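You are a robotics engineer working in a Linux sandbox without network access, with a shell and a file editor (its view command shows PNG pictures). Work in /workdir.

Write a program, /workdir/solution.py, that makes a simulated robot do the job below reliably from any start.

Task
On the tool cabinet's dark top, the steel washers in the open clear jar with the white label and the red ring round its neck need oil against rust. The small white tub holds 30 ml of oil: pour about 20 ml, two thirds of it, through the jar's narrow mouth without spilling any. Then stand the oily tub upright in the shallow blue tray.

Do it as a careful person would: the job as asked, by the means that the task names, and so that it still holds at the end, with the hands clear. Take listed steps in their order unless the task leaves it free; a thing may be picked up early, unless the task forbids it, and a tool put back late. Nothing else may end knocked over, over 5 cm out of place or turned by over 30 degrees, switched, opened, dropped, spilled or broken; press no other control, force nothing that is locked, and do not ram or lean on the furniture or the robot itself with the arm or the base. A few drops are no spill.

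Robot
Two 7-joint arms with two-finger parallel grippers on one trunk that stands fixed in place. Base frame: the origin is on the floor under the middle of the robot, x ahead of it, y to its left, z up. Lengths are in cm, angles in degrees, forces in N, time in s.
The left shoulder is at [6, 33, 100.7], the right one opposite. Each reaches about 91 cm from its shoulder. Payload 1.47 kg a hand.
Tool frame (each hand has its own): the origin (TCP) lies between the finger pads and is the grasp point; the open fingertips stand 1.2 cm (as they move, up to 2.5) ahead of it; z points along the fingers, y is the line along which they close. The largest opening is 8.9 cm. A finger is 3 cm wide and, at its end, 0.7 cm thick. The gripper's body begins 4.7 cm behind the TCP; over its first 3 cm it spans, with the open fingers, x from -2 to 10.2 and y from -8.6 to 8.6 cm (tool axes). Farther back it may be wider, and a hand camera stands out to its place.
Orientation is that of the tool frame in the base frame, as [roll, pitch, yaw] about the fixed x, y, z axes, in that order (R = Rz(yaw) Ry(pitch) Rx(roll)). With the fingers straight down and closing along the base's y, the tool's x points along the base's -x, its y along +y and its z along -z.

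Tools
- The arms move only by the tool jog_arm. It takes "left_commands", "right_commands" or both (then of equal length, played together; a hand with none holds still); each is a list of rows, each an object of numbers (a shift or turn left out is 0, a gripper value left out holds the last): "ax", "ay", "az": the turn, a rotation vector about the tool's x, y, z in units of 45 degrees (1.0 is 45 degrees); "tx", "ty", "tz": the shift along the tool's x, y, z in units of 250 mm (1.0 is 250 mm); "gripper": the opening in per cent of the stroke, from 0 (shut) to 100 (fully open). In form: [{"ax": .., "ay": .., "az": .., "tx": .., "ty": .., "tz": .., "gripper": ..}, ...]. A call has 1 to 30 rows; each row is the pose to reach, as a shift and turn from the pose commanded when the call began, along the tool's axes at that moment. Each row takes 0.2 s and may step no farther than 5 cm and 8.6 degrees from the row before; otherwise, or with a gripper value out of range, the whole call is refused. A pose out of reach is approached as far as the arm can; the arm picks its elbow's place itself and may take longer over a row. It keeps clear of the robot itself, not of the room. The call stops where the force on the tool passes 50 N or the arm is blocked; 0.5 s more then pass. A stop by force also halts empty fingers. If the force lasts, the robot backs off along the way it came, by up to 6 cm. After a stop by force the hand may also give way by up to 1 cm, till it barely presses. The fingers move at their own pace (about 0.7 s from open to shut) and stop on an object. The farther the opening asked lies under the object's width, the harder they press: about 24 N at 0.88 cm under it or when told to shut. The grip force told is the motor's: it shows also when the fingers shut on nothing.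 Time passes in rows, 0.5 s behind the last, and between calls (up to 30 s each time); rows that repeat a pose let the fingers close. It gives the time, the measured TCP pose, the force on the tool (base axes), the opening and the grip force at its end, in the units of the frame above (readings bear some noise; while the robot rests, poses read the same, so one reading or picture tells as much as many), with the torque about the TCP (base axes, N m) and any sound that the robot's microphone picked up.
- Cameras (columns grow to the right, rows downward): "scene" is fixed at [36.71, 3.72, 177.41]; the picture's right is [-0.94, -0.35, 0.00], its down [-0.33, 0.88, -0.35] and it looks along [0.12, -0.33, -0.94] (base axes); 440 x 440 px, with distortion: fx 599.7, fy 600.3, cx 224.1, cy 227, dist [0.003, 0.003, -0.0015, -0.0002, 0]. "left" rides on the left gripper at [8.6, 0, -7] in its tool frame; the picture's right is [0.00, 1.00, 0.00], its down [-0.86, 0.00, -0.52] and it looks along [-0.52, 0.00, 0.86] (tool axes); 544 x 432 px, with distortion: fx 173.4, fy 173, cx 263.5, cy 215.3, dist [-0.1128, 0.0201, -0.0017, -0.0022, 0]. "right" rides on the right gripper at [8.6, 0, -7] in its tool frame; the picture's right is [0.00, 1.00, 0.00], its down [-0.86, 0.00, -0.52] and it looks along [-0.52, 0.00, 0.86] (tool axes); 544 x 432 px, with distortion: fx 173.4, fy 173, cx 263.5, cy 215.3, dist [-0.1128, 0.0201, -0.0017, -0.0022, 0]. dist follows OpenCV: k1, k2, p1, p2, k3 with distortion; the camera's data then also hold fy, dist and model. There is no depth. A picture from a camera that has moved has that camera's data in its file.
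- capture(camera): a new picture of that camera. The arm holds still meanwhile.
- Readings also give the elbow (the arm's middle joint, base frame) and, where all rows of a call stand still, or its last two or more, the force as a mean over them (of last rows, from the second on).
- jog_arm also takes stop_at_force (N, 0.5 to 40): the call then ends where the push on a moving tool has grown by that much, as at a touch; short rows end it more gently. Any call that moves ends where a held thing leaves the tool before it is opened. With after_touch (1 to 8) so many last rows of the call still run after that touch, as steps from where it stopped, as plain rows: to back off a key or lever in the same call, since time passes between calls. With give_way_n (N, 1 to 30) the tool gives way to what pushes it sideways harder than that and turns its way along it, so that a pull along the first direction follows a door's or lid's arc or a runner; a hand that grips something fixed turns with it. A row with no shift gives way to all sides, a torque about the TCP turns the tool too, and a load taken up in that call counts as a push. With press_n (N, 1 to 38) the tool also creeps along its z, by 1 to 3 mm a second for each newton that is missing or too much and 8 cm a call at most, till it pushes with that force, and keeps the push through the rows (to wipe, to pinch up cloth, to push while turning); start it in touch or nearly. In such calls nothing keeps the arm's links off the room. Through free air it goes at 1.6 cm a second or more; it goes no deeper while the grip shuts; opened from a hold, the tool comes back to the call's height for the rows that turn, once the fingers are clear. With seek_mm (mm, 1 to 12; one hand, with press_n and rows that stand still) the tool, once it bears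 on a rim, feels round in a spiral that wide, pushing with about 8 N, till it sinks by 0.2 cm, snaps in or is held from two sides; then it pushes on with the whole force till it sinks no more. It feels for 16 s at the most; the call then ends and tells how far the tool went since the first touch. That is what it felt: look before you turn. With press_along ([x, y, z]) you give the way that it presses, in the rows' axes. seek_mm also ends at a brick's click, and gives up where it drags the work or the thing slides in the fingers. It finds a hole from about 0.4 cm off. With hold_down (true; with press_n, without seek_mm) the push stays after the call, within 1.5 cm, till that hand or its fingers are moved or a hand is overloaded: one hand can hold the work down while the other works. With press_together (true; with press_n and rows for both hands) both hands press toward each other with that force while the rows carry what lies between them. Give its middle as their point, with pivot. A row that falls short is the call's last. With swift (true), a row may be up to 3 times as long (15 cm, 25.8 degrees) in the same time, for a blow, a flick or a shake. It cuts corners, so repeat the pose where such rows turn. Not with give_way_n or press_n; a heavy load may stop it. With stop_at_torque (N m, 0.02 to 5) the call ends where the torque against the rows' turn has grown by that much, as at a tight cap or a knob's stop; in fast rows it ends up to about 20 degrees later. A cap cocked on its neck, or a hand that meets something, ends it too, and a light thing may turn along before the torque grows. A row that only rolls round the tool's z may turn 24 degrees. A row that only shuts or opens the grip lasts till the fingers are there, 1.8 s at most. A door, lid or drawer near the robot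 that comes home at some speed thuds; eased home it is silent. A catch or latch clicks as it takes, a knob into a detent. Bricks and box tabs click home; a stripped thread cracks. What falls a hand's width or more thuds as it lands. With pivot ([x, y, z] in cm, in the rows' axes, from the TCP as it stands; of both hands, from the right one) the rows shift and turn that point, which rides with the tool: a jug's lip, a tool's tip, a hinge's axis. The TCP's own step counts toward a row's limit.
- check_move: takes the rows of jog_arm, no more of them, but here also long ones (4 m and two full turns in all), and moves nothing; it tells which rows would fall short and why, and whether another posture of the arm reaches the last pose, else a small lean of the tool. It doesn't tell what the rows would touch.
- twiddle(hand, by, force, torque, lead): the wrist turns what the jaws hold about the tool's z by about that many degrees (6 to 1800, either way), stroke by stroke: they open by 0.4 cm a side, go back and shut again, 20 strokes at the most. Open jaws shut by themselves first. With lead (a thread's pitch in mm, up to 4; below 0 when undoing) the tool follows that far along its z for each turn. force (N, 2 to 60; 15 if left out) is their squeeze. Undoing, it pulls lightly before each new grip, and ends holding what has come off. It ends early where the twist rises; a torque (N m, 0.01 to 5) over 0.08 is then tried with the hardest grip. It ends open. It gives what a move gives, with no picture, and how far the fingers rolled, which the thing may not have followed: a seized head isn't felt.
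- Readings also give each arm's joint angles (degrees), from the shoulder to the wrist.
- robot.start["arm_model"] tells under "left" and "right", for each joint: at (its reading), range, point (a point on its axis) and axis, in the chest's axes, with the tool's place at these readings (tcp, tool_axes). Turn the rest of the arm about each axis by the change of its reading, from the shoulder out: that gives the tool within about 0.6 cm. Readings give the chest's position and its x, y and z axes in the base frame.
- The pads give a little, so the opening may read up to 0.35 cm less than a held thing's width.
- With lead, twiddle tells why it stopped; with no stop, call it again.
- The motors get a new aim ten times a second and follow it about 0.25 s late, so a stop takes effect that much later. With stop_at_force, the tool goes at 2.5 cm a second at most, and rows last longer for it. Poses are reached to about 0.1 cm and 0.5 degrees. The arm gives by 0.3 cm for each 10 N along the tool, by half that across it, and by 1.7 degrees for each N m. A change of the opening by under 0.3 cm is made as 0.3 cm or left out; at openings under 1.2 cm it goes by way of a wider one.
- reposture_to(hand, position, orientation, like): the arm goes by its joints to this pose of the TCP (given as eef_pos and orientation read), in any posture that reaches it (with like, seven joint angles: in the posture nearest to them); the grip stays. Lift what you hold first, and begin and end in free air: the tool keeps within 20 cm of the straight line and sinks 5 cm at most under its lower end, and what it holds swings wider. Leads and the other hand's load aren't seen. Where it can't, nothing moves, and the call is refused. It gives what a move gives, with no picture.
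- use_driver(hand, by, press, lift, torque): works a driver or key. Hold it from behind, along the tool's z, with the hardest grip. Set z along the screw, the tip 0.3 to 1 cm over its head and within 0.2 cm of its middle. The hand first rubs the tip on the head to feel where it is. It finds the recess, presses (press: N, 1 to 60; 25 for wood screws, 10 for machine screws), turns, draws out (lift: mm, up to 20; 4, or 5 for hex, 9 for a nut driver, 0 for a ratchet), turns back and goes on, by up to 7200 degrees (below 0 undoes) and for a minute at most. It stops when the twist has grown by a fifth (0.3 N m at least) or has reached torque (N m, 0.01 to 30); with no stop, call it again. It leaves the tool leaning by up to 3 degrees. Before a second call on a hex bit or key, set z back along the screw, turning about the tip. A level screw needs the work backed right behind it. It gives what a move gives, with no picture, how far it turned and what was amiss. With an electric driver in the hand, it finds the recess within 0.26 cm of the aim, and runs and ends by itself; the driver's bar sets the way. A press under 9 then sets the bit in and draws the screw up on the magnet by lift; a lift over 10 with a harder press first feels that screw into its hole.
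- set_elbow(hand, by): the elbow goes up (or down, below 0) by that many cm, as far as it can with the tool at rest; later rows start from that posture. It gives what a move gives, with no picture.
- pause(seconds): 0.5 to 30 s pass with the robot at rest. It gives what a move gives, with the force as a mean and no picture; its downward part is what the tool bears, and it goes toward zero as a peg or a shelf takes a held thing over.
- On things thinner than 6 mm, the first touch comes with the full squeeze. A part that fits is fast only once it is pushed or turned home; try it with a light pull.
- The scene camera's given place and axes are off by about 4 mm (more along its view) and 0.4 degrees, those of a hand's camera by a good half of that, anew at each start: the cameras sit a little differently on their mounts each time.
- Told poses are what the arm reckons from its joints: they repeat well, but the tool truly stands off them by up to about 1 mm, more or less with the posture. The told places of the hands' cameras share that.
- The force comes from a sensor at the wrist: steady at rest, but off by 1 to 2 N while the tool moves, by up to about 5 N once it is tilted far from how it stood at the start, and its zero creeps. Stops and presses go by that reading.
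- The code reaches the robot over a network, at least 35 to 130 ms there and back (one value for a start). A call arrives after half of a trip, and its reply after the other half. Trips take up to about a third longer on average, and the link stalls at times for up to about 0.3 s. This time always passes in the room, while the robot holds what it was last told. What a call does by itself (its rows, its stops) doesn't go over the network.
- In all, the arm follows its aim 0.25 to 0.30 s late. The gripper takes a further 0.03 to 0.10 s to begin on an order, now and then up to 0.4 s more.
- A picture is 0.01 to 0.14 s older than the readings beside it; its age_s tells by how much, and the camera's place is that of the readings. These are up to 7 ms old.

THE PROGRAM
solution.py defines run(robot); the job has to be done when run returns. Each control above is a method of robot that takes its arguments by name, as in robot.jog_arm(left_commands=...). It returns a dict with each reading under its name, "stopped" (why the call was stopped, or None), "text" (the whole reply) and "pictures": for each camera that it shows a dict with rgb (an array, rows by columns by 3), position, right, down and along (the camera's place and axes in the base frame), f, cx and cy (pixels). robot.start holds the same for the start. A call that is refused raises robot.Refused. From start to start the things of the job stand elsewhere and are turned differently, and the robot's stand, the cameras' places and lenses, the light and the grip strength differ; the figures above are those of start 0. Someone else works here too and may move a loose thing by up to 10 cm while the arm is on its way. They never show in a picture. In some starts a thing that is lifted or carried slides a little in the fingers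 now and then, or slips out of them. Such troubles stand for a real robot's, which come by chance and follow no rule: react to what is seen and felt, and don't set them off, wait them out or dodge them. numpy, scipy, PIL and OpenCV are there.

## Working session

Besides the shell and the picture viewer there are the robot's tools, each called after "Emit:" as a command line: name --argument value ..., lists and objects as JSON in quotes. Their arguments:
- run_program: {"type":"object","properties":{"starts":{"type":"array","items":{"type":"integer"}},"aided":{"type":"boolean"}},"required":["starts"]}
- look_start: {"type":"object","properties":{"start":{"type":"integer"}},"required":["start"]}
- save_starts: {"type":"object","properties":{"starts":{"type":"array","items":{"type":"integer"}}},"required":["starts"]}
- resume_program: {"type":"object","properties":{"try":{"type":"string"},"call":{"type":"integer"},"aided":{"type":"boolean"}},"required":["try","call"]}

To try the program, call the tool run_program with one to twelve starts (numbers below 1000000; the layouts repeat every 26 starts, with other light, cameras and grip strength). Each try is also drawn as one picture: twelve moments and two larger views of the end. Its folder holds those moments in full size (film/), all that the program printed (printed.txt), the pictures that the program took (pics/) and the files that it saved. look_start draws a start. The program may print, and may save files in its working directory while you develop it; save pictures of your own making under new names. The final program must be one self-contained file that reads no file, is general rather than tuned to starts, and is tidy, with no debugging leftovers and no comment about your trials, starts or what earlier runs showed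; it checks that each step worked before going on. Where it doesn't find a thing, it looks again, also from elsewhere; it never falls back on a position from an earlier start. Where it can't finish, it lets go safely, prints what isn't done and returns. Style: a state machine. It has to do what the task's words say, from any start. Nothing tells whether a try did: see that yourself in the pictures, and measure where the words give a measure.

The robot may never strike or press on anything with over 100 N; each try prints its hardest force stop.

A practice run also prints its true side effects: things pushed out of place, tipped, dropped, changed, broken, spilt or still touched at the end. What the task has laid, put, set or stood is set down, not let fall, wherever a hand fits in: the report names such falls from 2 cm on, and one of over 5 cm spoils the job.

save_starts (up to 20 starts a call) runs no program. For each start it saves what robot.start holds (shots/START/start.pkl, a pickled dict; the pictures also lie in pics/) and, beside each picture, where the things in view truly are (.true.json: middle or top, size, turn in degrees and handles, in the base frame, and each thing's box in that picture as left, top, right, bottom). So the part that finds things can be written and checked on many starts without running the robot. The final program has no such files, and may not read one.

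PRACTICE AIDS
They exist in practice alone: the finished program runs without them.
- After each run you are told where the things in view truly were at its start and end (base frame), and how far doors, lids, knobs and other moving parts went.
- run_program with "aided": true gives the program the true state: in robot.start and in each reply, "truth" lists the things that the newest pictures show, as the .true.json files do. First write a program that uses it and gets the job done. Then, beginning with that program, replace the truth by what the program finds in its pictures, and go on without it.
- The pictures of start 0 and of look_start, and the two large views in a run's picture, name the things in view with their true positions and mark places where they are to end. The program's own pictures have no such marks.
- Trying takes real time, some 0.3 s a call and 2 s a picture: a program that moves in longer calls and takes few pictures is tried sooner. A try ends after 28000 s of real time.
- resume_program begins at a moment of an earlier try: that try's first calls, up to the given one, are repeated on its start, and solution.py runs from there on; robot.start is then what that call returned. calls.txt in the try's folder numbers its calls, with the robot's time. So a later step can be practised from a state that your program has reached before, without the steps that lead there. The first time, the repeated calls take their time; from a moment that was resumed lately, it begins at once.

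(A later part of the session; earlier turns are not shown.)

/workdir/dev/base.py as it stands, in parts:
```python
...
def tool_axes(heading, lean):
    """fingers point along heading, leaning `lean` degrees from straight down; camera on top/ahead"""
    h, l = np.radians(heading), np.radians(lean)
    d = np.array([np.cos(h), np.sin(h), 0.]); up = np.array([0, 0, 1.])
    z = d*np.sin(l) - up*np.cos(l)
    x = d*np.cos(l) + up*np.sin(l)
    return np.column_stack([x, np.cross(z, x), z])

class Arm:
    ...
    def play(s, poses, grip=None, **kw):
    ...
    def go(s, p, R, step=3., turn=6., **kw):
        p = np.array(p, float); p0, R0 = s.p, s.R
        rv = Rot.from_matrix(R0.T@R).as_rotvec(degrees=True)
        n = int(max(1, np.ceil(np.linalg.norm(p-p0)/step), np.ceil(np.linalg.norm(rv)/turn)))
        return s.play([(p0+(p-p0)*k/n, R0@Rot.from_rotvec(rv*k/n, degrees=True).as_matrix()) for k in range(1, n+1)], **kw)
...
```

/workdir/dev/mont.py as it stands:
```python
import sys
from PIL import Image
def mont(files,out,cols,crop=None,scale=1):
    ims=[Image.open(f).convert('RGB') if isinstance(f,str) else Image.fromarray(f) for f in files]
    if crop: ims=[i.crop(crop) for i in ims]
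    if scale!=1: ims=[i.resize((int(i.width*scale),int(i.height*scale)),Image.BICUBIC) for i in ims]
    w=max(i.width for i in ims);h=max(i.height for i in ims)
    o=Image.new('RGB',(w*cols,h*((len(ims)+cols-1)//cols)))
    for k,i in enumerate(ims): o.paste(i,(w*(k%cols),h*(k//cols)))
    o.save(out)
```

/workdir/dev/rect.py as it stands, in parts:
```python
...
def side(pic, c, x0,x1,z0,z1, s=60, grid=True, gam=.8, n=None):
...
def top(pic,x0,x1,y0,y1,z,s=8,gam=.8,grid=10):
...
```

View /workdir/pics/a.png

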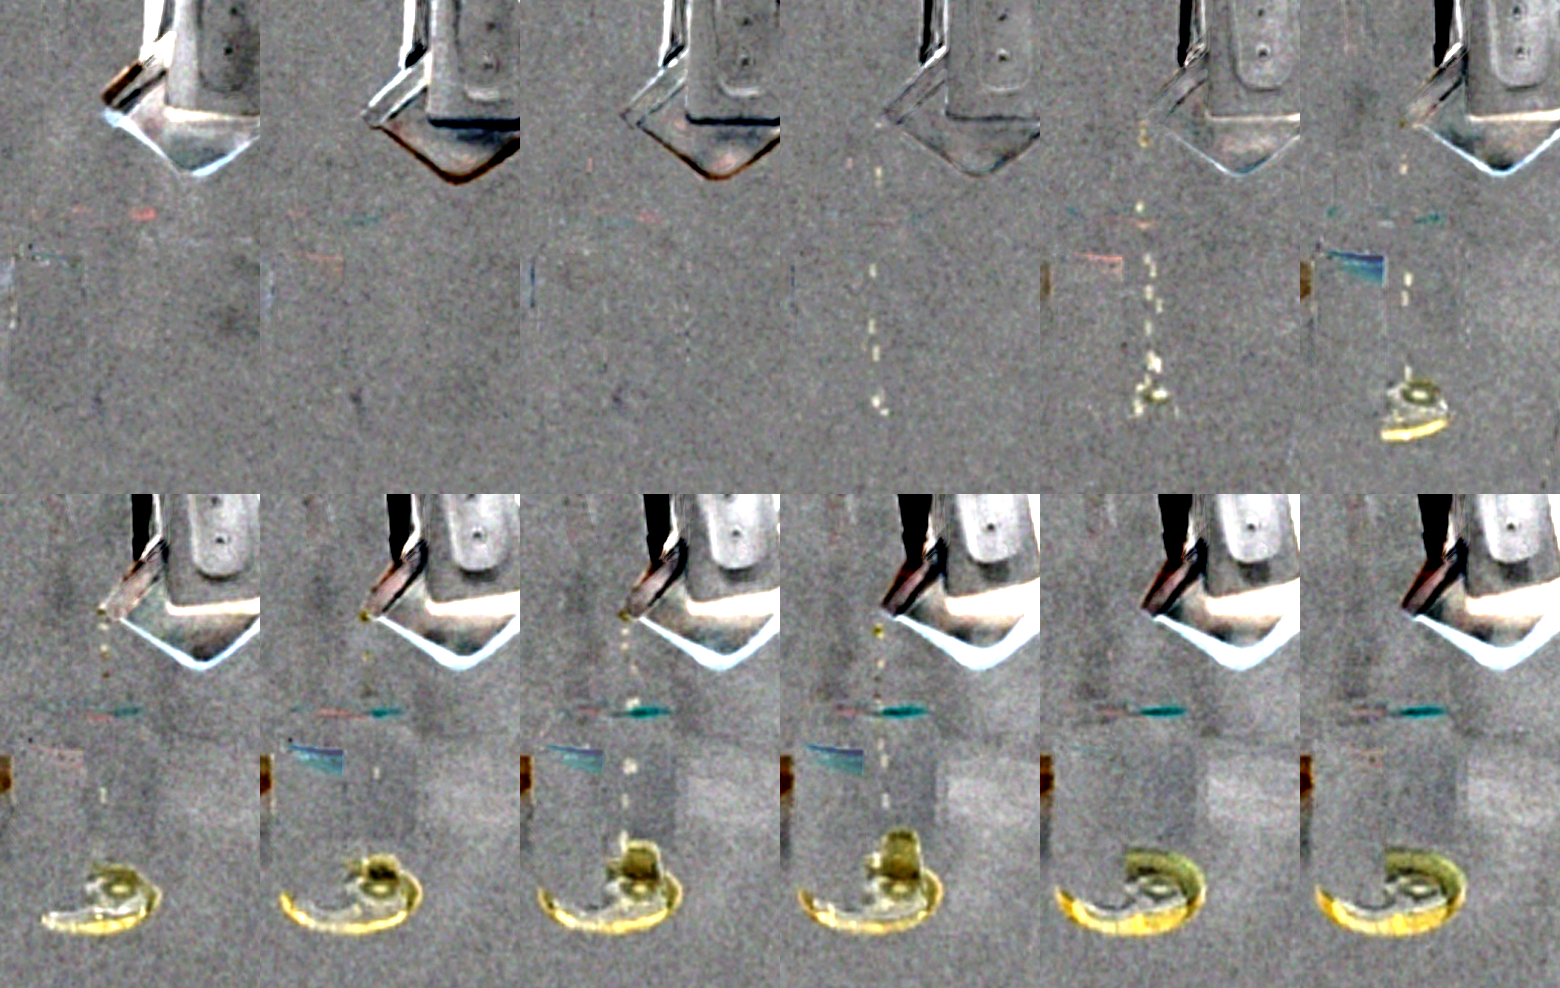

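```bash
cd /workdir; sed -n 8,24p runs/004_start19/calls.txt; cat dev/base.py > solution.py; cat >> solution.py <<'E'

def run(robot):
    import os
    print(os.getcwd(), os.path.exists('/workdir/dev'))
    a = Arm(robot, 'right')
    jar = np.array([58.1, -5.6])
    h = 25
    R = tool_axes(h, 45)
    d = np.array([np.cos(np.radians(h)), np.sin(np.radians(h)), 0]); up = np.array([0,0,1.])
    lip_tool = R.T@(d*3.4+up*1.5)
    def pose(th, dz):
        Rt = tool_axes(h, 45-th)
        lip = np.array([jar[0], jar[1], 94.3+dz])-d*0.5
        return lip-Rt@lip_tool, Rt
    for th, dz in [(15, 6), (30, 4.5), (38, 3.5), (30, 4.5), (0, 7)]:
        a.go(*pose(th, dz), turn=2); robot.pause(seconds=3)
E
```

```text
8 18.4 s jog_arm
9 20.4 s jog_arm
10 21.6 s jog_arm
11 21.7 s capture
12 21.9 s capture
13 24.9 s jog_arm
14 25.0 s capture
15 25.1 s capture
16 29.0 s jog_arm
17 29.1 s capture
18 29.2 s capture
19 31.5 s jog_arm
20 31.6 s capture
21 31.7 s capture
22 34.0 s jog_arm
23 34.1 s capture
24 34.2 s capture
```

Emit:
resume_program --try "004_start19" --call 16 --aided true

```text
start 19: the program ran to its end; ended at 59 s after 10 calls; force stops 0; side effects: washer tub is still touched; picture: runs/006_start19/film.png
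truly, at the start (base frame, cm): tub middle [59.9, -29.5, 87.2], turned -151.0 degrees; washer jar middle [58.1, -5.6, 89.6], turned 81.0 degrees; parts tray middle [71.7, -11.7, 85.9], turned -91.0 degrees
truly, at the end (base frame, cm): tub middle [54.6, -7.0, 99.1], turned -135.0 degrees; washer jar middle [58.1, -5.6, 89.6], turned 81.0 degrees; parts tray middle [71.7, -11.7, 85.9], turned -91.0 degrees; washer middle [57.0, -6.0, 85.5], turned 81.0 degrees; washer middle [58.3, -4.5, 85.5], turned 81.0 degrees; jar lid middle [66.0, 2.0, 85.7], turned -90.0 degrees; top tool cabinet drawer middle [63.8, -10.0, 75.3], slid to 0.0 (shut 0.0, open 37.5); supply amps knob middle [78.8, 8.9, 91.0], turned to -45.0 degrees (shut -45.0, open 45.0); sponge middle [82.1, -22.0, 86.6]; supply volts knob middle [78.8, 15.1, 91.0], turned to -45.0 degrees (shut -45.0, open 45.0); spray bottle middle [75.1, -34.0, 98.5], turned -70.0 degrees; second tool cabinet drawer middle [63.8, -10.0, 64.4], slid to 0.0 (shut 0.0, open 37.5); supply power switch middle [79.7, 16.8, 87.5], turned to -14.0 degrees (shut -14.0, open 14.0); bench power supply middle [86.9, 12.0, 92.3], turned -90.0 degrees; bench power supply cord middle [94.8, -4.0, 89.4]
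truly, parts that move: spray bottle trigger turns from 0 (shut) to 20 (open) degrees: -0 at the start, -0 to -0 on the way, -0 at the end; top tool cabinet drawer slides from 0 (shut) to 375 (open) mm: 0 at the start, 0 to 0 on the way, 0 at the end; second tool cabinet drawer slides from 0 (shut) to 375 (open) mm: 0 at the start, 0 to 0 on the way, 0 at the end; third tool cabinet drawer slides from 0 (shut) to 375 (open) mm: 0 at the start, 0 to 0 on the way, 0 at the end; supply amps knob turns from -45 (shut) to 45 (open) degrees: -45 at the start, -45 to -45 on the way, -45 at the end; supply volts knob turns from -45 (shut) to 45 (open) degrees: -45 at the start, -45 to -45 on the way, -45 at the end; supply power switch turns from -14 (shut) to 14 (open) degrees: -14 at the start, -14 to -14 on the way, -14 at the end
/workdir/runs/006_start19 True
```

```bash
cd /workdir; cat > dev/exp1.py <<'E'

def run(robot):
    a = Arm(robot, 'right')
    jar = np.array([58.1, -5.6])
    h = 25
    R = tool_axes(h, 45)
    d = np.array([np.cos(np.radians(h)), np.sin(np.radians(h)), 0]); up = np.array([0,0,1.])
    lip_tool = R.T@(d*3.4+up*1.5)
    log = []
    def shot(tag):
        r = robot.capture(camera='right'); r['tag'] = tag; r['cam'] = 'right'; r['ra'] = a.r; log.append(r)
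    def pose(th, dz):
        Rt = tool_axes(h, 45-th)
        lip = np.array([jar[0], jar[1], 94.3+dz])+d*FWD
        return lip-Rt@lip_tool, Rt
    a.go(*pose(30, 4.5), turn=2)
    a.go(*pose(40, DZ+.4), turn=1); a.go(*pose(40, DZ+.4), turn=1); shot('40')
    a.play([pose(t, DZ+.4*max(0, (46-t)/6)) for t in np.arange(40+RATE, END+1e-6, RATE)]); shot('end'); print(a.r['right_force'])
    robot.pause(seconds=HOLD); shot('hold')
    a.play([pose(t, DZ+.4*max(0, (46-t)/6)) for t in np.arange(END-2, 39, -2)]); robot.pause(seconds=1); shot('b40')
    a.go(*pose(30, 4.5), turn=2); robot.pause(seconds=2); shot('b30')
    a.go(*pose(0, 7), turn=2); robot.pause(seconds=3); shot('b0')
    pickle.dump(log, open('log.pkl', 'wb'))
E
(cat dev/base.py dev/exp1.py; echo "FWD,DZ,RATE,END,HOLD=0.1,1.9,1.0,58,3") > solution.py
```

```text
(no output)
```

Emit:
resume_program --try "004_start19" --call 16

```text
start 19: the program ran to its end; ended at 61 s after 17 calls; force stops 0; side effects: washer tub is still touched; picture: runs/007_start19/film.png
truly, at the start (base frame, cm): tub middle [59.9, -29.5, 87.2], turned -151.0 degrees; washer jar middle [58.1, -5.6, 89.6], turned 81.0 degrees; parts tray middle [71.7, -11.7, 85.9], turned -91.0 degrees
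truly, at the end (base frame, cm): tub middle [54.8, -6.7, 99.2], turned -122.0 degrees; washer jar middle [58.1, -5.6, 89.6], turned 81.0 degrees; parts tray middle [71.7, -11.7, 85.9], turned -91.0 degrees; jar lid middle [66.0, 2.0, 85.7], turned -90.0 degrees; top tool cabinet drawer middle [63.8, -10.0, 75.3], slid to 0.0 (shut 0.0, open 37.5); supply amps knob middle [78.8, 8.9, 91.0], turned to -45.0 degrees (shut -45.0, open 45.0); supply volts knob middle [78.8, 15.1, 91.0], turned to -45.0 degrees (shut -45.0, open 45.0); sponge middle [82.1, -22.0, 86.6]; spray bottle middle [75.1, -34.0, 98.5], turned -70.0 degrees; supply power switch middle [79.7, 16.8, 87.5], turned to -14.0 degrees (shut -14.0, open 14.0); second tool cabinet drawer middle [63.8, -10.0, 64.4], slid to 0.0 (shut 0.0, open 37.5); bench power supply middle [86.9, 12.0, 92.3], turned -90.0 degrees; bench power supply cord middle [94.8, -4.0, 89.4]; bench power supply plug middle [97.5, -7.0, 103.0], turned -90.0 degrees
truly, parts that move: top tool cabinet drawer slides from 0 (shut) to 375 (open) mm: 0 at the start, 0 to 0 on the way, 0 at the end; supply amps knob turns from -45 (shut) to 45 (open) degrees: -45 at the start, -45 to -45 on the way, -45 at the end; spray bottle trigger turns from 0 (shut) to 20 (open) degrees: -0 at the start, -0 to -0 on the way, -0 at the end; supply volts knob turns from -45 (shut) to 45 (open) degrees: -45 at the start, -45 to -45 on the way, -45 at the end; second tool cabinet drawer slides from 0 (shut) to 375 (open) mm: 0 at the start, 0 to 0 on the way, 0 at the end; supply power switch turns from -14 (shut) to 14 (open) degrees: -14 at the start, -14 to -14 on the way, -14 at the end
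[0.1, 0.3, -0.2]
```

```bash
cd /workdir; python3 -c "
import sys,pickle; sys.path.insert(0,'dev')
from mont import *
L=pickle.load(open('runs/007_start19/log.pkl','rb'))
for r in L: print(r['tag'],r['ra']['right_eef_pos'],r['ra']['right_orientation'],r['ra']['right_finger_gap'])
mont([r['pictures']['right']['rgb'] for r in L],'pics/a.png',3,(180,140,350,340),2.2)
"
```

```text
40 [54.99, -7.06, 97.62] [-179.6, -5.0, 25.1] 6.89
end [55.4, -6.88, 98.26] [179.9, 12.9, 24.9] 6.89
hold [55.4, -6.88, 98.26] [179.9, 12.9, 24.9] 6.89
b40 [54.91, -7.09, 97.7] [-180.0, -4.9, 24.9] 6.89
b30 [54.88, -7.08, 99.23] [179.9, -15.0, 24.9] 6.72
b0 [55.1, -6.96, 99.7] [179.9, -45.1, 25.2] 6.72
```

View /workdir/pics/a.png

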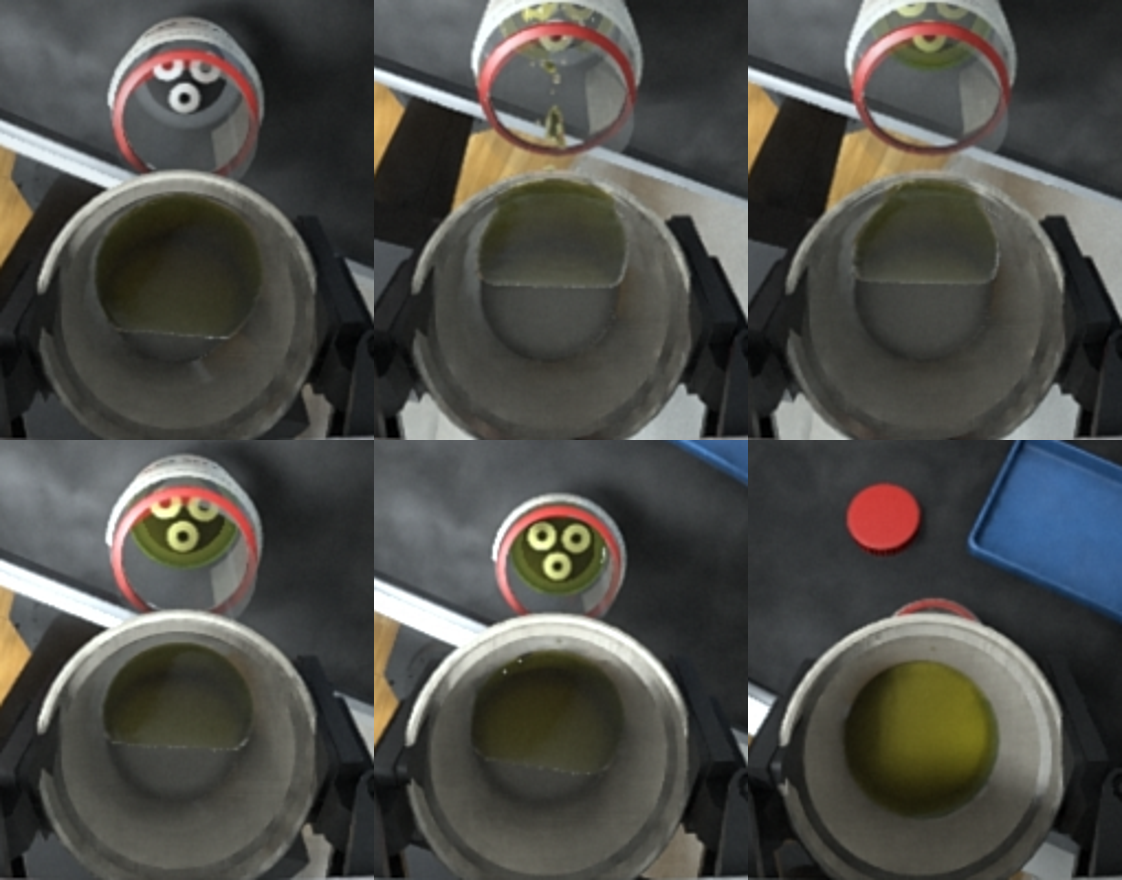

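```bash
cd /workdir; (cat dev/base.py dev/exp1.py; echo "FWD,DZ,RATE,END,HOLD=0.1,1.9,0.25,62,4") > solution.py
```

```text
(no output)
```

Emit:
resume_program --try "004_start19" --call 16

```text
start 19: the program ran to its end; ended at 79 s after 19 calls; force stops 0; side effects: spilled 5 ml or g; spilled 5 ml, and the words allow no drop; washer tub is still touched; something was spilt; picture: runs/008_start19/film.png
truly, at the start (base frame, cm): tub middle [59.9, -29.5, 87.2], turned -151.0 degrees; washer jar middle [58.1, -5.6, 89.6], turned 81.0 degrees; parts tray middle [71.7, -11.7, 85.9], turned -91.0 degrees
truly, at the end (base frame, cm): tub middle [54.7, -6.7, 99.3], turned -122.0 degrees; washer jar middle [58.1, -5.6, 89.6], turned 81.0 degrees; parts tray middle [71.7, -11.7, 85.9], turned -91.0 degrees; jar lid middle [66.0, 2.0, 85.7], turned -90.0 degrees; top tool cabinet drawer middle [63.8, -10.0, 75.3], slid to 0.0 (shut 0.0, open 37.5); supply amps knob middle [78.8, 8.9, 91.0], turned to -45.0 degrees (shut -45.0, open 45.0); supply volts knob middle [78.8, 15.1, 91.0], turned to -45.0 degrees (shut -45.0, open 45.0); sponge middle [82.1, -22.0, 86.6]; spray bottle middle [75.1, -34.0, 98.5], turned -70.0 degrees; supply power switch middle [79.7, 16.8, 87.5], turned to -14.0 degrees (shut -14.0, open 14.0); second tool cabinet drawer middle [63.8, -10.0, 64.4], slid to 0.0 (shut 0.0, open 37.5); bench power supply middle [86.9, 12.0, 92.3], turned -90.0 degrees; bench power supply cord middle [94.8, -4.0, 89.4]; bench power supply plug middle [97.5, -7.0, 103.0], turned -90.0 degrees
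truly, parts that move: top tool cabinet drawer slides from 0 (shut) to 375 (open) mm: 0 at the start, 0 to 0 on the way, 0 at the end; supply amps knob turns from -45 (shut) to 45 (open) degrees: -45 at the start, -45 to -45 on the way, -45 at the end; spray bottle trigger turns from 0 (shut) to 20 (open) degrees: -0 at the start, -0 to -0 on the way, -0 at the end; supply volts knob turns from -45 (shut) to 45 (open) degrees: -45 at the start, -45 to -45 on the way, -45 at the end; second tool cabinet drawer slides from 0 (shut) to 375 (open) mm: 0 at the start, 0 to 0 on the way, 0 at the end; supply power switch turns from -14 (shut) to 14 (open) degrees: -14 at the start, -14 to -14 on the way, -14 at the end
[-0.1, -0.1, -0.2]
```

```bash
cd /workdir; (cat dev/base.py dev/exp1.py; echo "FWD,DZ,RATE,END,HOLD=-0.5,2.3,1.0,62,4") > solution.py
```

```text
(no output)
```

Emit:
resume_program --try "004_start19" --call 16

```text
start 19: the program ran to its end; ended at 63 s after 17 calls; force stops 0; side effects: washer tub is still touched; picture: runs/009_start19/film.png
truly, at the start (base frame, cm): tub middle [59.9, -29.5, 87.2], turned -151.0 degrees; washer jar middle [58.1, -5.6, 89.6], turned 81.0 degrees; parts tray middle [71.7, -11.7, 85.9], turned -91.0 degrees
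truly, at the end (base frame, cm): tub middle [54.6, -7.0, 99.1], turned -135.0 degrees; washer jar middle [58.1, -5.6, 89.6], turned 81.0 degrees; parts tray middle [71.7, -11.7, 85.9], turned -91.0 degrees; jar lid middle [66.0, 2.0, 85.7], turned -90.0 degrees; top tool cabinet drawer middle [63.8, -10.0, 75.3], slid to 0.0 (shut 0.0, open 37.5); supply amps knob middle [78.8, 8.9, 91.0], turned to -45.0 degrees (shut -45.0, open 45.0); sponge middle [82.1, -22.0, 86.6]; supply volts knob middle [78.8, 15.1, 91.0], turned to -45.0 degrees (shut -45.0, open 45.0); spray bottle middle [75.1, -34.0, 98.5], turned -70.0 degrees; second tool cabinet drawer middle [63.8, -10.0, 64.4], slid to 0.0 (shut 0.0, open 37.5); supply power switch middle [79.7, 16.8, 87.5], turned to -14.0 degrees (shut -14.0, open 14.0); bench power supply middle [86.9, 12.0, 92.3], turned -90.0 degrees; bench power supply cord middle [94.8, -4.0, 89.4]; bench power supply plug middle [97.5, -7.0, 103.0], turned -90.0 degrees
truly, parts that move: top tool cabinet drawer slides from 0 (shut) to 375 (open) mm: 0 at the start, 0 to 0 on the way, 0 at the end; supply amps knob turns from -45 (shut) to 45 (open) degrees: -45 at the start, -45 to -45 on the way, -45 at the end; spray bottle trigger turns from 0 (shut) to 20 (open) degrees: -0 at the start, -0 to -0 on the way, -0 at the end; supply volts knob turns from -45 (shut) to 45 (open) degrees: -45 at the start, -45 to -45 on the way, -45 at the end; second tool cabinet drawer slides from 0 (shut) to 375 (open) mm: 0 at the start, 0 to 0 on the way, 0 at the end; supply power switch turns from -14 (shut) to 14 (open) degrees: -14 at the start, -14 to -14 on the way, -14 at the end
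[0.0, 0.6, 0.1]
```

```bash
cd /workdir; ls runs/008_start19/film; python3 -c "
import sys,pickle,numpy as np; sys.path.insert(0,'dev')
from mont import *
ims=[]
for n in ['008','009']:
  L=pickle.load(open(f'runs/{n}_start19/log.pkl','rb'))
  for r in L: print(r['tag'],r['ra']['right_eef_pos'],r['ra']['right_orientation'],r['ra']['right_finger_gap'],r['ra']['right_force'])
  ims+=[(255*(r['pictures']['right']['rgb']/255.)**.7).astype(np.uint8) for r in L if r['tag'] in ('end','hold','b40','b30')]
mont(ims,'pics/a.png',4,(180,130,350,340),2.2)
"
```

```text
00_25s.png
01_33s.png
02_33s.png
03_43s.png
04_50s.png
05_56s.png
06_56s.png
07_64s.png
08_70s.png
09_78s.png
10_78s.png
11_79s.png
40 [54.93, -7.06, 97.67] [-179.9, -4.9, 24.9] 6.92 [0.1, 0.3, -0.3]
end [55.61, -6.72, 98.6] [179.7, 17.1, 24.8] 6.92 [-0.1, -0.1, -0.2]
hold [55.61, -6.72, 98.6] [179.7, 17.1, 24.8] 6.92 [-0.1, -0.1, -0.2]
b40 [54.9, -7.06, 97.56] [-179.8, -5.0, 24.9] 6.83 [0.0, 0.1, -0.2]
b30 [54.92, -7.14, 99.26] [-179.9, -14.9, 24.9] 6.89 [0.1, 0.5, -0.5]
b0 [55.08, -6.96, 99.75] [179.8, -44.8, 25.2] 6.68 [-0.1, 0.7, -0.9]
40 [54.45, -7.3, 98.09] [-180.0, -5.0, 25.2] 6.92 [0.0, 0.1, -0.6]
end [54.94, -7.02, 98.86] [-179.9, 17.3, 25.1] 6.92 [0.0, 0.6, 0.1]
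hold [54.94, -7.02, 98.86] [-179.9, 17.3, 25.1] 6.92 [0.0, 0.6, 0.1]
b40 [54.36, -7.38, 97.99] [-179.9, -5.4, 25.0] 6.92 [0.0, 0.5, -0.4]
b30 [54.36, -7.35, 99.25] [179.9, -14.8, 24.9] 6.92 [0.2, 0.7, -0.6]
b0 [54.54, -7.24, 99.8] [179.9, -45.0, 24.8] 6.92 [0.3, 0.4, -0.8]
```

View /workdir/pics/a.png

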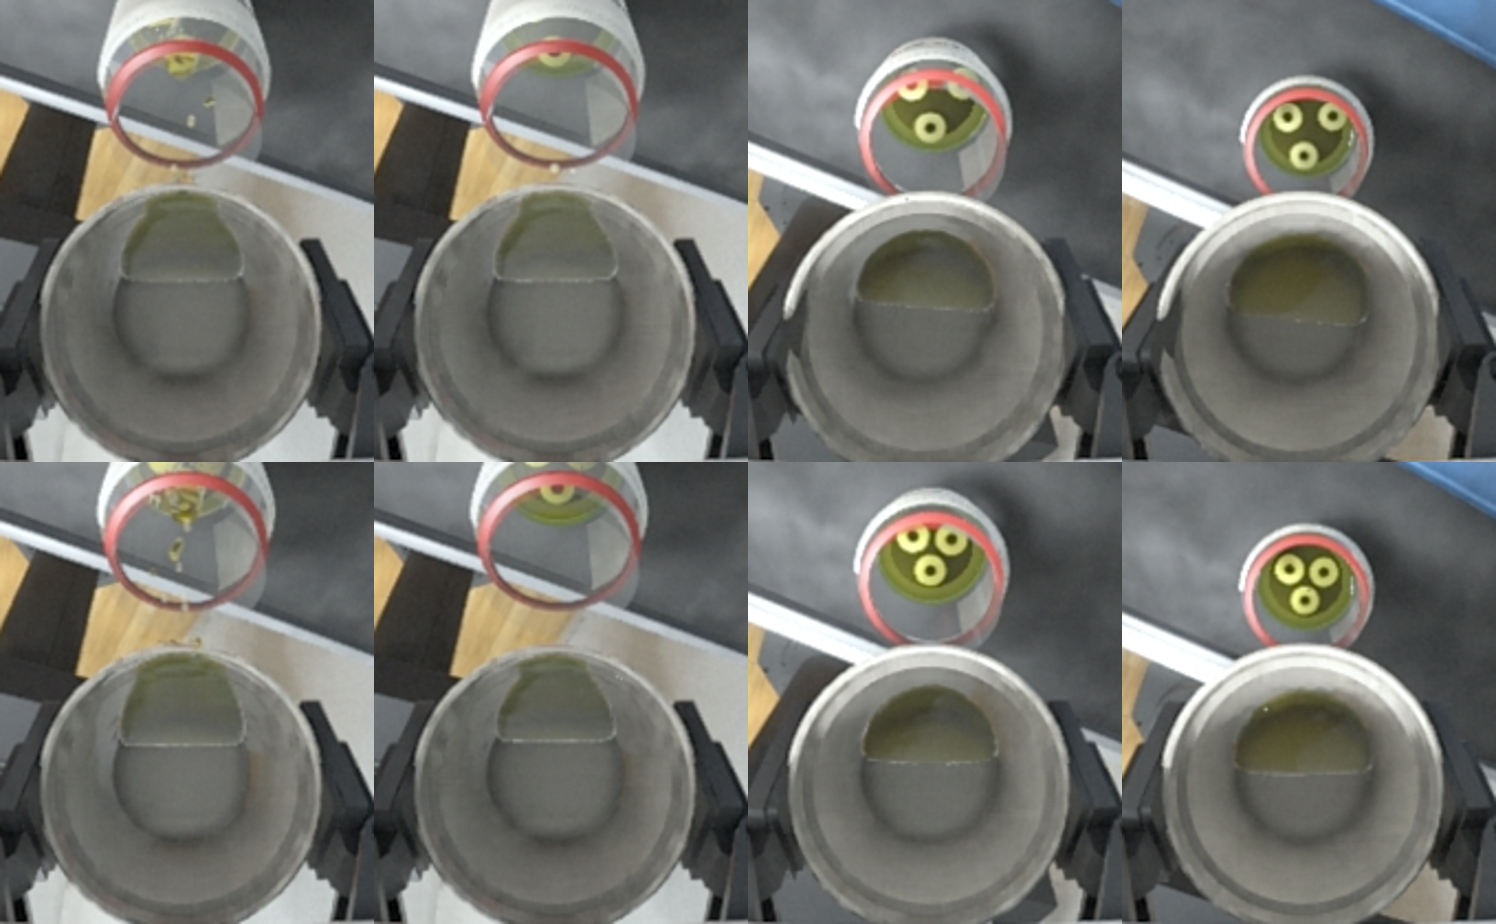

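```bash
cd /workdir; sed -n 30,38p runs/005_start19/calls.txt; cat > dev/exp2.py <<'E'

def run(robot):
    a = Arm(robot, 'right')
    jar = np.array([58.1, -5.6])
    h = 25
    R = tool_axes(h, 45)
    d = np.array([np.cos(np.radians(h)), np.sin(np.radians(h)), 0]); up = np.array([0,0,1.])
    lip_tool = R.T@(d*3.4+up*1.5)
    log = []
    def shot(tag, c='left'):
        r = robot.capture(camera=c); r['tag'] = tag; r['cam'] = c; r['ra'] = a.r; log.append(r)
    def pose(th, dz):
        Rt = tool_axes(h, 45-th)
        lip = np.array([jar[0], jar[1], 94.3+dz])+d*-0.3
        return lip-Rt@lip_tool, Rt
    a.go(*pose(30, 4.5), turn=2)
    a.go(*pose(40, 3), turn=1); shot('40'); shot('40')
    for t0 in (40, 47.5, 55):
        a.play([pose(t, 2.8) for t in t0+np.arange(1, 31)*.25])
        for k in range(5): shot(f'{t0+7.5}')
    robot.pause(seconds=4); shot('hold'); shot('hold', 'right')
    a.go(*pose(30, 4.5), turn=2); robot.pause(seconds=2); shot('b30'); shot('b30', 'right')
    a.go(*pose(0, 7), turn=2); robot.pause(seconds=3); shot('b0'); shot('b0', 'right')
    pickle.dump(log, open('log.pkl', 'wb'))
E
cat dev/base.py dev/exp2.py > solution.py
```

```text
30 46.2 s capture
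31 47.5 s jog_arm
32 49.9 s jog_arm
33 51.4 s jog_arm
34 51.5 s capture
35 51.6 s capture
36 51.8 s capture
37 55.4 s jog_arm
38 55.5 s capture
```

Emit:
resume_program --try "005_start19" --call 33

```text
start 19: the program ran to its end; ended at 99 s after 33 calls; force stops 0; side effects: washer tub is still touched; picture: runs/010_start19/film.png
truly, at the start (base frame, cm): tub middle [59.9, -29.5, 87.2], turned -151.0 degrees; washer jar middle [58.1, -5.6, 89.6], turned 81.0 degrees; parts tray middle [71.7, -11.7, 85.9], turned -91.0 degrees
truly, at the end (base frame, cm): tub middle [54.7, -7.0, 99.0], turned -131.0 degrees; washer jar middle [58.1, -5.6, 89.6], turned 81.0 degrees; parts tray middle [71.7, -11.7, 85.9], turned -91.0 degrees; jar lid middle [66.0, 2.0, 85.7], turned -90.0 degrees; supply amps knob middle [78.8, 8.9, 91.0], turned to -45.0 degrees (shut -45.0, open 45.0); top tool cabinet drawer middle [63.8, -10.0, 75.3], slid to 0.0 (shut 0.0, open 37.5); supply volts knob middle [78.8, 15.1, 91.0], turned to -45.0 degrees (shut -45.0, open 45.0); supply power switch middle [79.7, 16.8, 87.5], turned to -14.0 degrees (shut -14.0, open 14.0); spray bottle trigger middle [73.9, -30.5, 107.5], turned to -0.0 degrees (shut 0.0, open 20.0); sponge middle [82.1, -22.0, 86.6]; spray bottle middle [75.1, -34.0, 98.5], turned -70.0 degrees; bench power supply middle [86.9, 12.0, 92.3], turned -90.0 degrees; bench power supply cord middle [94.8, -4.0, 89.4]; nail brush middle [57.0, 38.0, 75.7], turned 0.0 degrees; bench power supply plug middle [97.5, -7.0, 103.0], turned -90.0 degrees
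truly, parts that move: supply amps knob turns from -45 (shut) to 45 (open) degrees: -45 at the start, -45 to -45 on the way, -45 at the end; spray bottle trigger turns from 0 (shut) to 20 (open) degrees: -0 at the start, -0 to -0 on the way, -0 at the end; supply volts knob turns from -45 (shut) to 45 (open) degrees: -45 at the start, -45 to -45 on the way, -45 at the end; top tool cabinet drawer slides from 0 (shut) to 375 (open) mm: 0 at the start, 0 to 0 on the way, 0 at the end; supply power switch turns from -14 (shut) to 14 (open) degrees: -14 at the start, -14 to -14 on the way, -14 at the end; second tool cabinet drawer slides from 0 (shut) to 375 (open) mm: 0 at the start, 0 to 0 on the way, 0 at the end; third tool cabinet drawer slides from 0 (shut) to 375 (open) mm: 0 at the start, 0 to 0 on the way, 0 at the end
```

```bash
cd /workdir; python3 -c "
import sys; sys.path.insert(0,'dev')
from rect import *
L=pickle.load(open('runs/010_start19/log.pkl','rb'))
P=[r['pictures']['left'] for r in L if r['cam']=='left']
jar=[58.1,-5.6]
ims=[side(p,jar,-4,7,80,101,18,grid=False,gam=1).astype(float) for p in P]
ims=[i/i[:140,:40].mean((0,1))*170 for i in ims]
med=np.mean(ims[:2],0)
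mont([np.clip(128+3*(i-med),0,255).astype(np.uint8) for i in ims[2:18]],'pics/a.png',8)
"
```

```text
(no output)
```

View /workdir/pics/a.png

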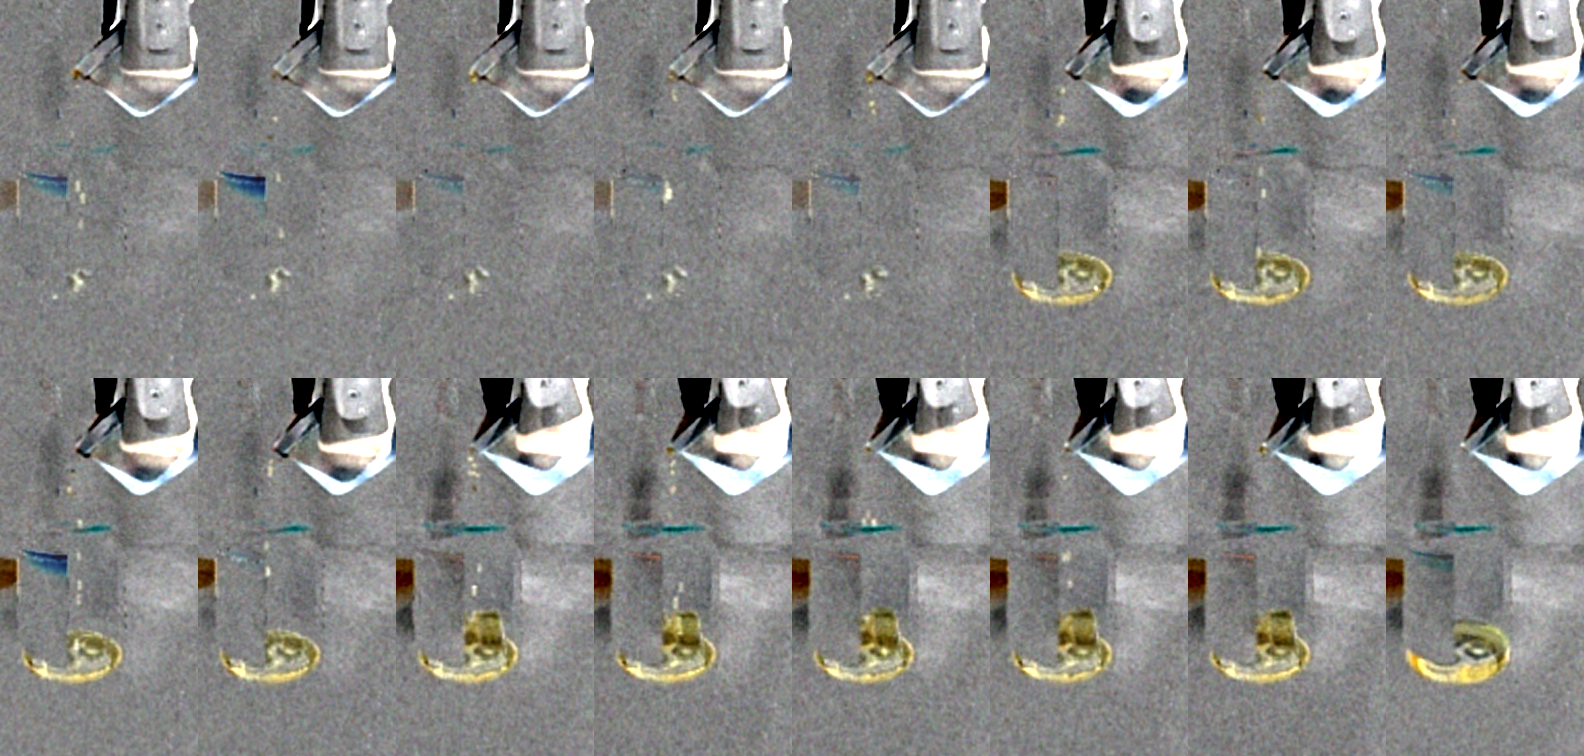

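```bash
cd /workdir; tail -22 runs/004_start19/calls.txt | tr '\n' ';'; echo; cat runs/008_start19/calls.txt | tr '\n' ';'; printf 'def run(robot):\n    print(robot.start["time_s"])\n    robot.pause(seconds=1)\n' > solution.py
```

```text
79 74.8 s jog_arm;80 74.9 s capture;81 75.1 s capture;82 77.7 s pause;83 77.8 s capture;84 77.9 s capture;85 81.4 s jog_arm;86 81.5 s capture;87 81.6 s capture;88 83.9 s jog_arm;89 84.0 s capture;90 84.1 s capture;91 87.8 s jog_arm;92 87.9 s capture;93 88.0 s capture;94 92.0 s jog_arm;95 92.1 s capture;96 92.2 s capture;97 92.3 s capture;98 95.4 s jog_arm;99 96.4 s jog_arm;100 98.4 s jog_arm;
1 3.6 s jog_arm;2 7.1 s jog_arm;3 11.6 s jog_arm;4 13.2 s jog_arm;5 14.1 s jog_arm;6 14.9 s jog_arm;7 16.8 s jog_arm;8 18.4 s jog_arm;9 20.4 s jog_arm;10 21.6 s jog_arm;11 21.7 s capture;12 21.9 s capture;13 24.9 s jog_arm;14 25.0 s capture;15 25.1 s capture;16 29.0 s jog_arm;17 32.7 s jog_arm;18 35.5 s jog_arm;19 36.4 s jog_arm;20 36.5 s capture;21 43.2 s jog_arm;22 49.8 s jog_arm;23 56.1 s jog_arm;24 56.2 s capture;25 60.8 s pause;26 60.9 s capture;27 64.0 s jog_arm;28 65.7 s pause;29 65.8 s capture;30 67.6 s jog_arm;31 70.2 s pause;32 70.3 s capture;33 74.8 s jog_arm;34 78.4 s pause;35 78.5 s capture;
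```

Emit:
resume_program --try "004_start19" --call 83

```text
start 19: the program ran to its end; ended at 80 s after 1 calls; force stops 0; side effects: washer tub tipped; washer tub is still touched; picture: runs/011_start19/film.png
truly, at the start (base frame, cm): tub middle [59.9, -29.5, 87.2], turned -151.0 degrees; washer jar middle [58.1, -5.6, 89.6], turned 81.0 degrees; parts tray middle [71.7, -11.7, 85.9], turned -91.0 degrees
truly, at the end (base frame, cm): tub middle [54.8, -6.9, 99.2], turned -99.0 degrees; washer jar middle [58.1, -5.6, 89.6], turned 81.0 degrees; parts tray middle [71.7, -11.7, 85.9], turned -91.0 degrees; jar lid middle [66.0, 2.0, 85.7], turned -90.0 degrees; top tool cabinet drawer middle [63.8, -10.0, 75.3], slid to 0.0 (shut 0.0, open 37.5); supply amps knob middle [78.8, 8.9, 91.0], turned to -45.0 degrees (shut -45.0, open 45.0); supply volts knob middle [78.8, 15.1, 91.0], turned to -45.0 degrees (shut -45.0, open 45.0); sponge middle [82.1, -22.0, 86.6]; spray bottle middle [75.1, -34.0, 98.5], turned -70.0 degrees; supply power switch middle [79.7, 16.8, 87.5], turned to -14.0 degrees (shut -14.0, open 14.0); second tool cabinet drawer middle [63.8, -10.0, 64.4], slid to 0.0 (shut 0.0, open 37.5); bench power supply middle [86.9, 12.0, 92.3], turned -90.0 degrees; bench power supply cord middle [94.8, -4.0, 89.4]; bench power supply plug middle [97.5, -7.0, 103.0], turned -90.0 degrees
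truly, parts that move: top tool cabinet drawer slides from 0 (shut) to 375 (open) mm: 0 at the start, 0 to 0 on the way, 0 at the end; supply amps knob turns from -45 (shut) to 45 (open) degrees: -45 at the start, -45 to -45 on the way, -45 at the end; spray bottle trigger turns from 0 (shut) to 20 (open) degrees: -0 at the start, -0 to -0 on the way, -0 at the end; supply volts knob turns from -45 (shut) to 45 (open) degrees: -45 at the start, -45 to -45 on the way, -45 at the end; second tool cabinet drawer slides from 0 (shut) to 375 (open) mm: 0 at the start, 0 to 0 on the way, 0 at the end; supply power switch turns from -14 (shut) to 14 (open) degrees: -14 at the start, -14 to -14 on the way, -14 at the end
78.1
```

Emit:
resume_program --try "004_start19" --call 100

```text
start 19: the program ran to its end; ended at 100 s after 1 calls; force stops 0; side effects: none; picture: runs/012_start19/film.png
truly, at the start (base frame, cm): tub middle [59.9, -29.5, 87.2], turned -151.0 degrees; washer jar middle [58.1, -5.6, 89.6], turned 81.0 degrees; parts tray middle [71.7, -11.7, 85.9], turned -91.0 degrees
truly, at the end (base frame, cm): tub middle [59.7, -29.1, 87.2], turned -136.0 degrees; washer jar middle [58.1, -5.6, 89.6], turned 81.0 degrees; parts tray middle [71.7, -11.7, 85.9], turned -91.0 degrees; spray bottle trigger middle [73.9, -30.5, 107.5], turned to -0.0 degrees (shut 0.0, open 20.0); spray bottle middle [75.1, -34.0, 98.5], turned -70.0 degrees; sponge middle [82.1, -22.0, 86.6]; top tool cabinet drawer middle [63.8, -10.0, 75.3], slid to 0.0 (shut 0.0, open 37.5); jar lid middle [66.0, 2.0, 85.7], turned -90.0 degrees; second tool cabinet drawer middle [63.8, -10.0, 64.4], slid to 0.0 (shut 0.0, open 37.5)
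truly, parts that move: top tool cabinet drawer slides from 0 (shut) to 375 (open) mm: 0 at the start, 0 to 0 on the way, 0 at the end; supply amps knob turns from -45 (shut) to 45 (open) degrees: -45 at the start, -45 to -45 on the way, -45 at the end; supply volts knob turns from -45 (shut) to 45 (open) degrees: -45 at the start, -45 to -45 on the way, -45 at the end; supply power switch turns from -14 (shut) to 14 (open) degrees: -14 at the start, -14 to -14 on the way, -14 at the end; second tool cabinet drawer slides from 0 (shut) to 375 (open) mm: 0 at the start, 0 to 0 on the way, 0 at the end; third tool cabinet drawer slides from 0 (shut) to 375 (open) mm: 0 at the start, 0 to 0 on the way, 0 at the end; spray bottle trigger turns from 0 (shut) to 20 (open) degrees: -0 at the start, -0 to -0 on the way, -0 at the end
98.5
```

Emit:
resume_program --try "008_start19" --call 26

```text
start 19: the program ran to its end; ended at 63 s after 1 calls; force stops 0; side effects: washer tub tipped; spilled 5 ml or g; spilled 5 ml, and the words allow no drop; washer tub is still touched; something was spilt; picture: runs/013_start19/film.png
truly, at the start (base frame, cm): tub middle [59.9, -29.5, 87.2], turned -151.0 degrees; washer jar middle [58.1, -5.6, 89.6], turned 81.0 degrees; parts tray middle [71.7, -11.7, 85.9], turned -91.0 degrees
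truly, at the end (base frame, cm): tub middle [55.1, -6.8, 98.2], turned -116.0 degrees; washer jar middle [58.1, -5.6, 89.6], turned 81.0 degrees; parts tray middle [71.7, -11.7, 85.9], turned -91.0 degrees; jar lid middle [66.0, 2.0, 85.7], turned -90.0 degrees; top tool cabinet drawer middle [63.8, -10.0, 75.3], slid to 0.0 (shut 0.0, open 37.5); supply amps knob middle [78.8, 8.9, 91.0], turned to -45.0 degrees (shut -45.0, open 45.0); supply volts knob middle [78.8, 15.1, 91.0], turned to -45.0 degrees (shut -45.0, open 45.0); sponge middle [82.1, -22.0, 86.6]; spray bottle middle [75.1, -34.0, 98.5], turned -70.0 degrees; second tool cabinet drawer middle [63.8, -10.0, 64.4], slid to 0.0 (shut 0.0, open 37.5); supply power switch middle [79.7, 16.8, 87.5], turned to -14.0 degrees (shut -14.0, open 14.0); bench power supply middle [86.9, 12.0, 92.3], turned -90.0 degrees; bench power supply cord middle [94.8, -4.0, 89.4]; bench power supply plug middle [97.5, -7.0, 103.0], turned -90.0 degrees
truly, parts that move: top tool cabinet drawer slides from 0 (shut) to 375 (open) mm: 0 at the start, 0 to 0 on the way, 0 at the end; supply amps knob turns from -45 (shut) to 45 (open) degrees: -45 at the start, -45 to -45 on the way, -45 at the end; spray bottle trigger turns from 0 (shut) to 20 (open) degrees: -0 at the start, -0 to -0 on the way, -0 at the end; supply volts knob turns from -45 (shut) to 45 (open) degrees: -45 at the start, -45 to -45 on the way, -45 at the end; second tool cabinet drawer slides from 0 (shut) to 375 (open) mm: 0 at the start, 0 to 0 on the way, 0 at the end; supply power switch turns from -14 (shut) to 14 (open) degrees: -14 at the start, -14 to -14 on the way, -14 at the end
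60.9
```

```bash
cd /workdir; cat > dev/exp3.py <<'E'

def run(robot):
    a = Arm(robot, 'right')
    jar = np.array([58.1, -5.6])
    log = []
    def shot(tag, c='right'):
        r = robot.capture(camera=c); r['tag'] = tag; r['cam'] = c; r['ra'] = a.r; log.append(r)
    a.go(a.p+[0,0,3], tool_axes(25, 10), turn=2)
    a.go([50,-9,103], tool_axes(25, 45), turn=2); shot('a'); shot('s', 'scene')
    a.go([54,-16,93], tool_axes(25, 45), turn=2); shot('b')
    a.go([49,-9,93], tool_axes(25, 45), turn=2); shot('c')
    a.go([52,-12,103], tool_axes(25, 45), turn=2)
    a.go([61,-12,103], tool_axes(25, 45), turn=2); shot('d')
    pickle.dump(log, open('log.pkl', 'wb'))
E
cat dev/base.py dev/exp3.py > solution.py
```

```text
(no output)
```

Emit:
resume_program --try "008_start19" --call 26

```text
start 19: the program ran to its end; ended at 76 s after 11 calls; force stops 0; side effects: spilled 5 ml or g; spilled 5 ml, and the words allow no drop; washer tub is still touched; something was spilt; picture: runs/014_start19/film.png
truly, at the start (base frame, cm): tub middle [59.9, -29.5, 87.2], turned -151.0 degrees; washer jar middle [58.1, -5.6, 89.6], turned 81.0 degrees; parts tray middle [71.7, -11.7, 85.9], turned -91.0 degrees
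truly, at the end (base frame, cm): tub middle [60.9, -11.9, 102.2], turned -129.0 degrees; washer jar middle [58.1, -5.6, 89.6], turned 81.0 degrees; parts tray middle [71.7, -11.7, 85.9], turned -91.0 degrees; jar lid middle [66.0, 2.0, 85.7], turned -90.0 degrees; spray bottle middle [75.1, -34.0, 98.5], turned -70.0 degrees; top tool cabinet drawer middle [63.8, -10.0, 75.3], slid to 0.0 (shut 0.0, open 37.5); sponge middle [82.1, -22.0, 86.6]; supply amps knob middle [78.8, 8.9, 91.0], turned to -45.0 degrees (shut -45.0, open 45.0); supply volts knob middle [78.8, 15.1, 91.0], turned to -45.0 degrees (shut -45.0, open 45.0); bench power supply plug middle [97.5, -7.0, 103.0], turned -90.0 degrees; bench power supply middle [86.9, 12.0, 92.3], turned -90.0 degrees; bench power supply cord middle [94.8, -4.0, 89.4]; supply power switch middle [79.7, 16.8, 87.5], turned to -14.0 degrees (shut -14.0, open 14.0); second tool cabinet drawer middle [63.8, -10.0, 64.4], slid to 0.0 (shut 0.0, open 37.5)
truly, parts that move: top tool cabinet drawer slides from 0 (shut) to 375 (open) mm: 0 at the start, 0 to 0 on the way, 0 at the end; supply amps knob turns from -45 (shut) to 45 (open) degrees: -45 at the start, -45 to -45 on the way, -45 at the end; supply volts knob turns from -45 (shut) to 45 (open) degrees: -45 at the start, -45 to -45 on the way, -45 at the end; second tool cabinet drawer slides from 0 (shut) to 375 (open) mm: 0 at the start, 0 to 0 on the way, 0 at the end; supply power switch turns from -14 (shut) to 14 (open) degrees: -14 at the start, -14 to -14 on the way, -14 at the end; third tool cabinet drawer slides from 0 (shut) to 375 (open) mm: 0 at the start, 0 to 0 on the way, 0 at the end
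```

```bash
cd /workdir; python3 -c "
import sys; sys.path.insert(0,'dev')
from rect import *
L=pickle.load(open('runs/014_start19/log.pkl','rb'))
mont([top(r['pictures'][r['cam']],48,68,-16,4,85,20,gam=.6,grid=0) for r in L if r['tag']!='b'],'pics/a.png',4)
"
```

```text
(no output)
```

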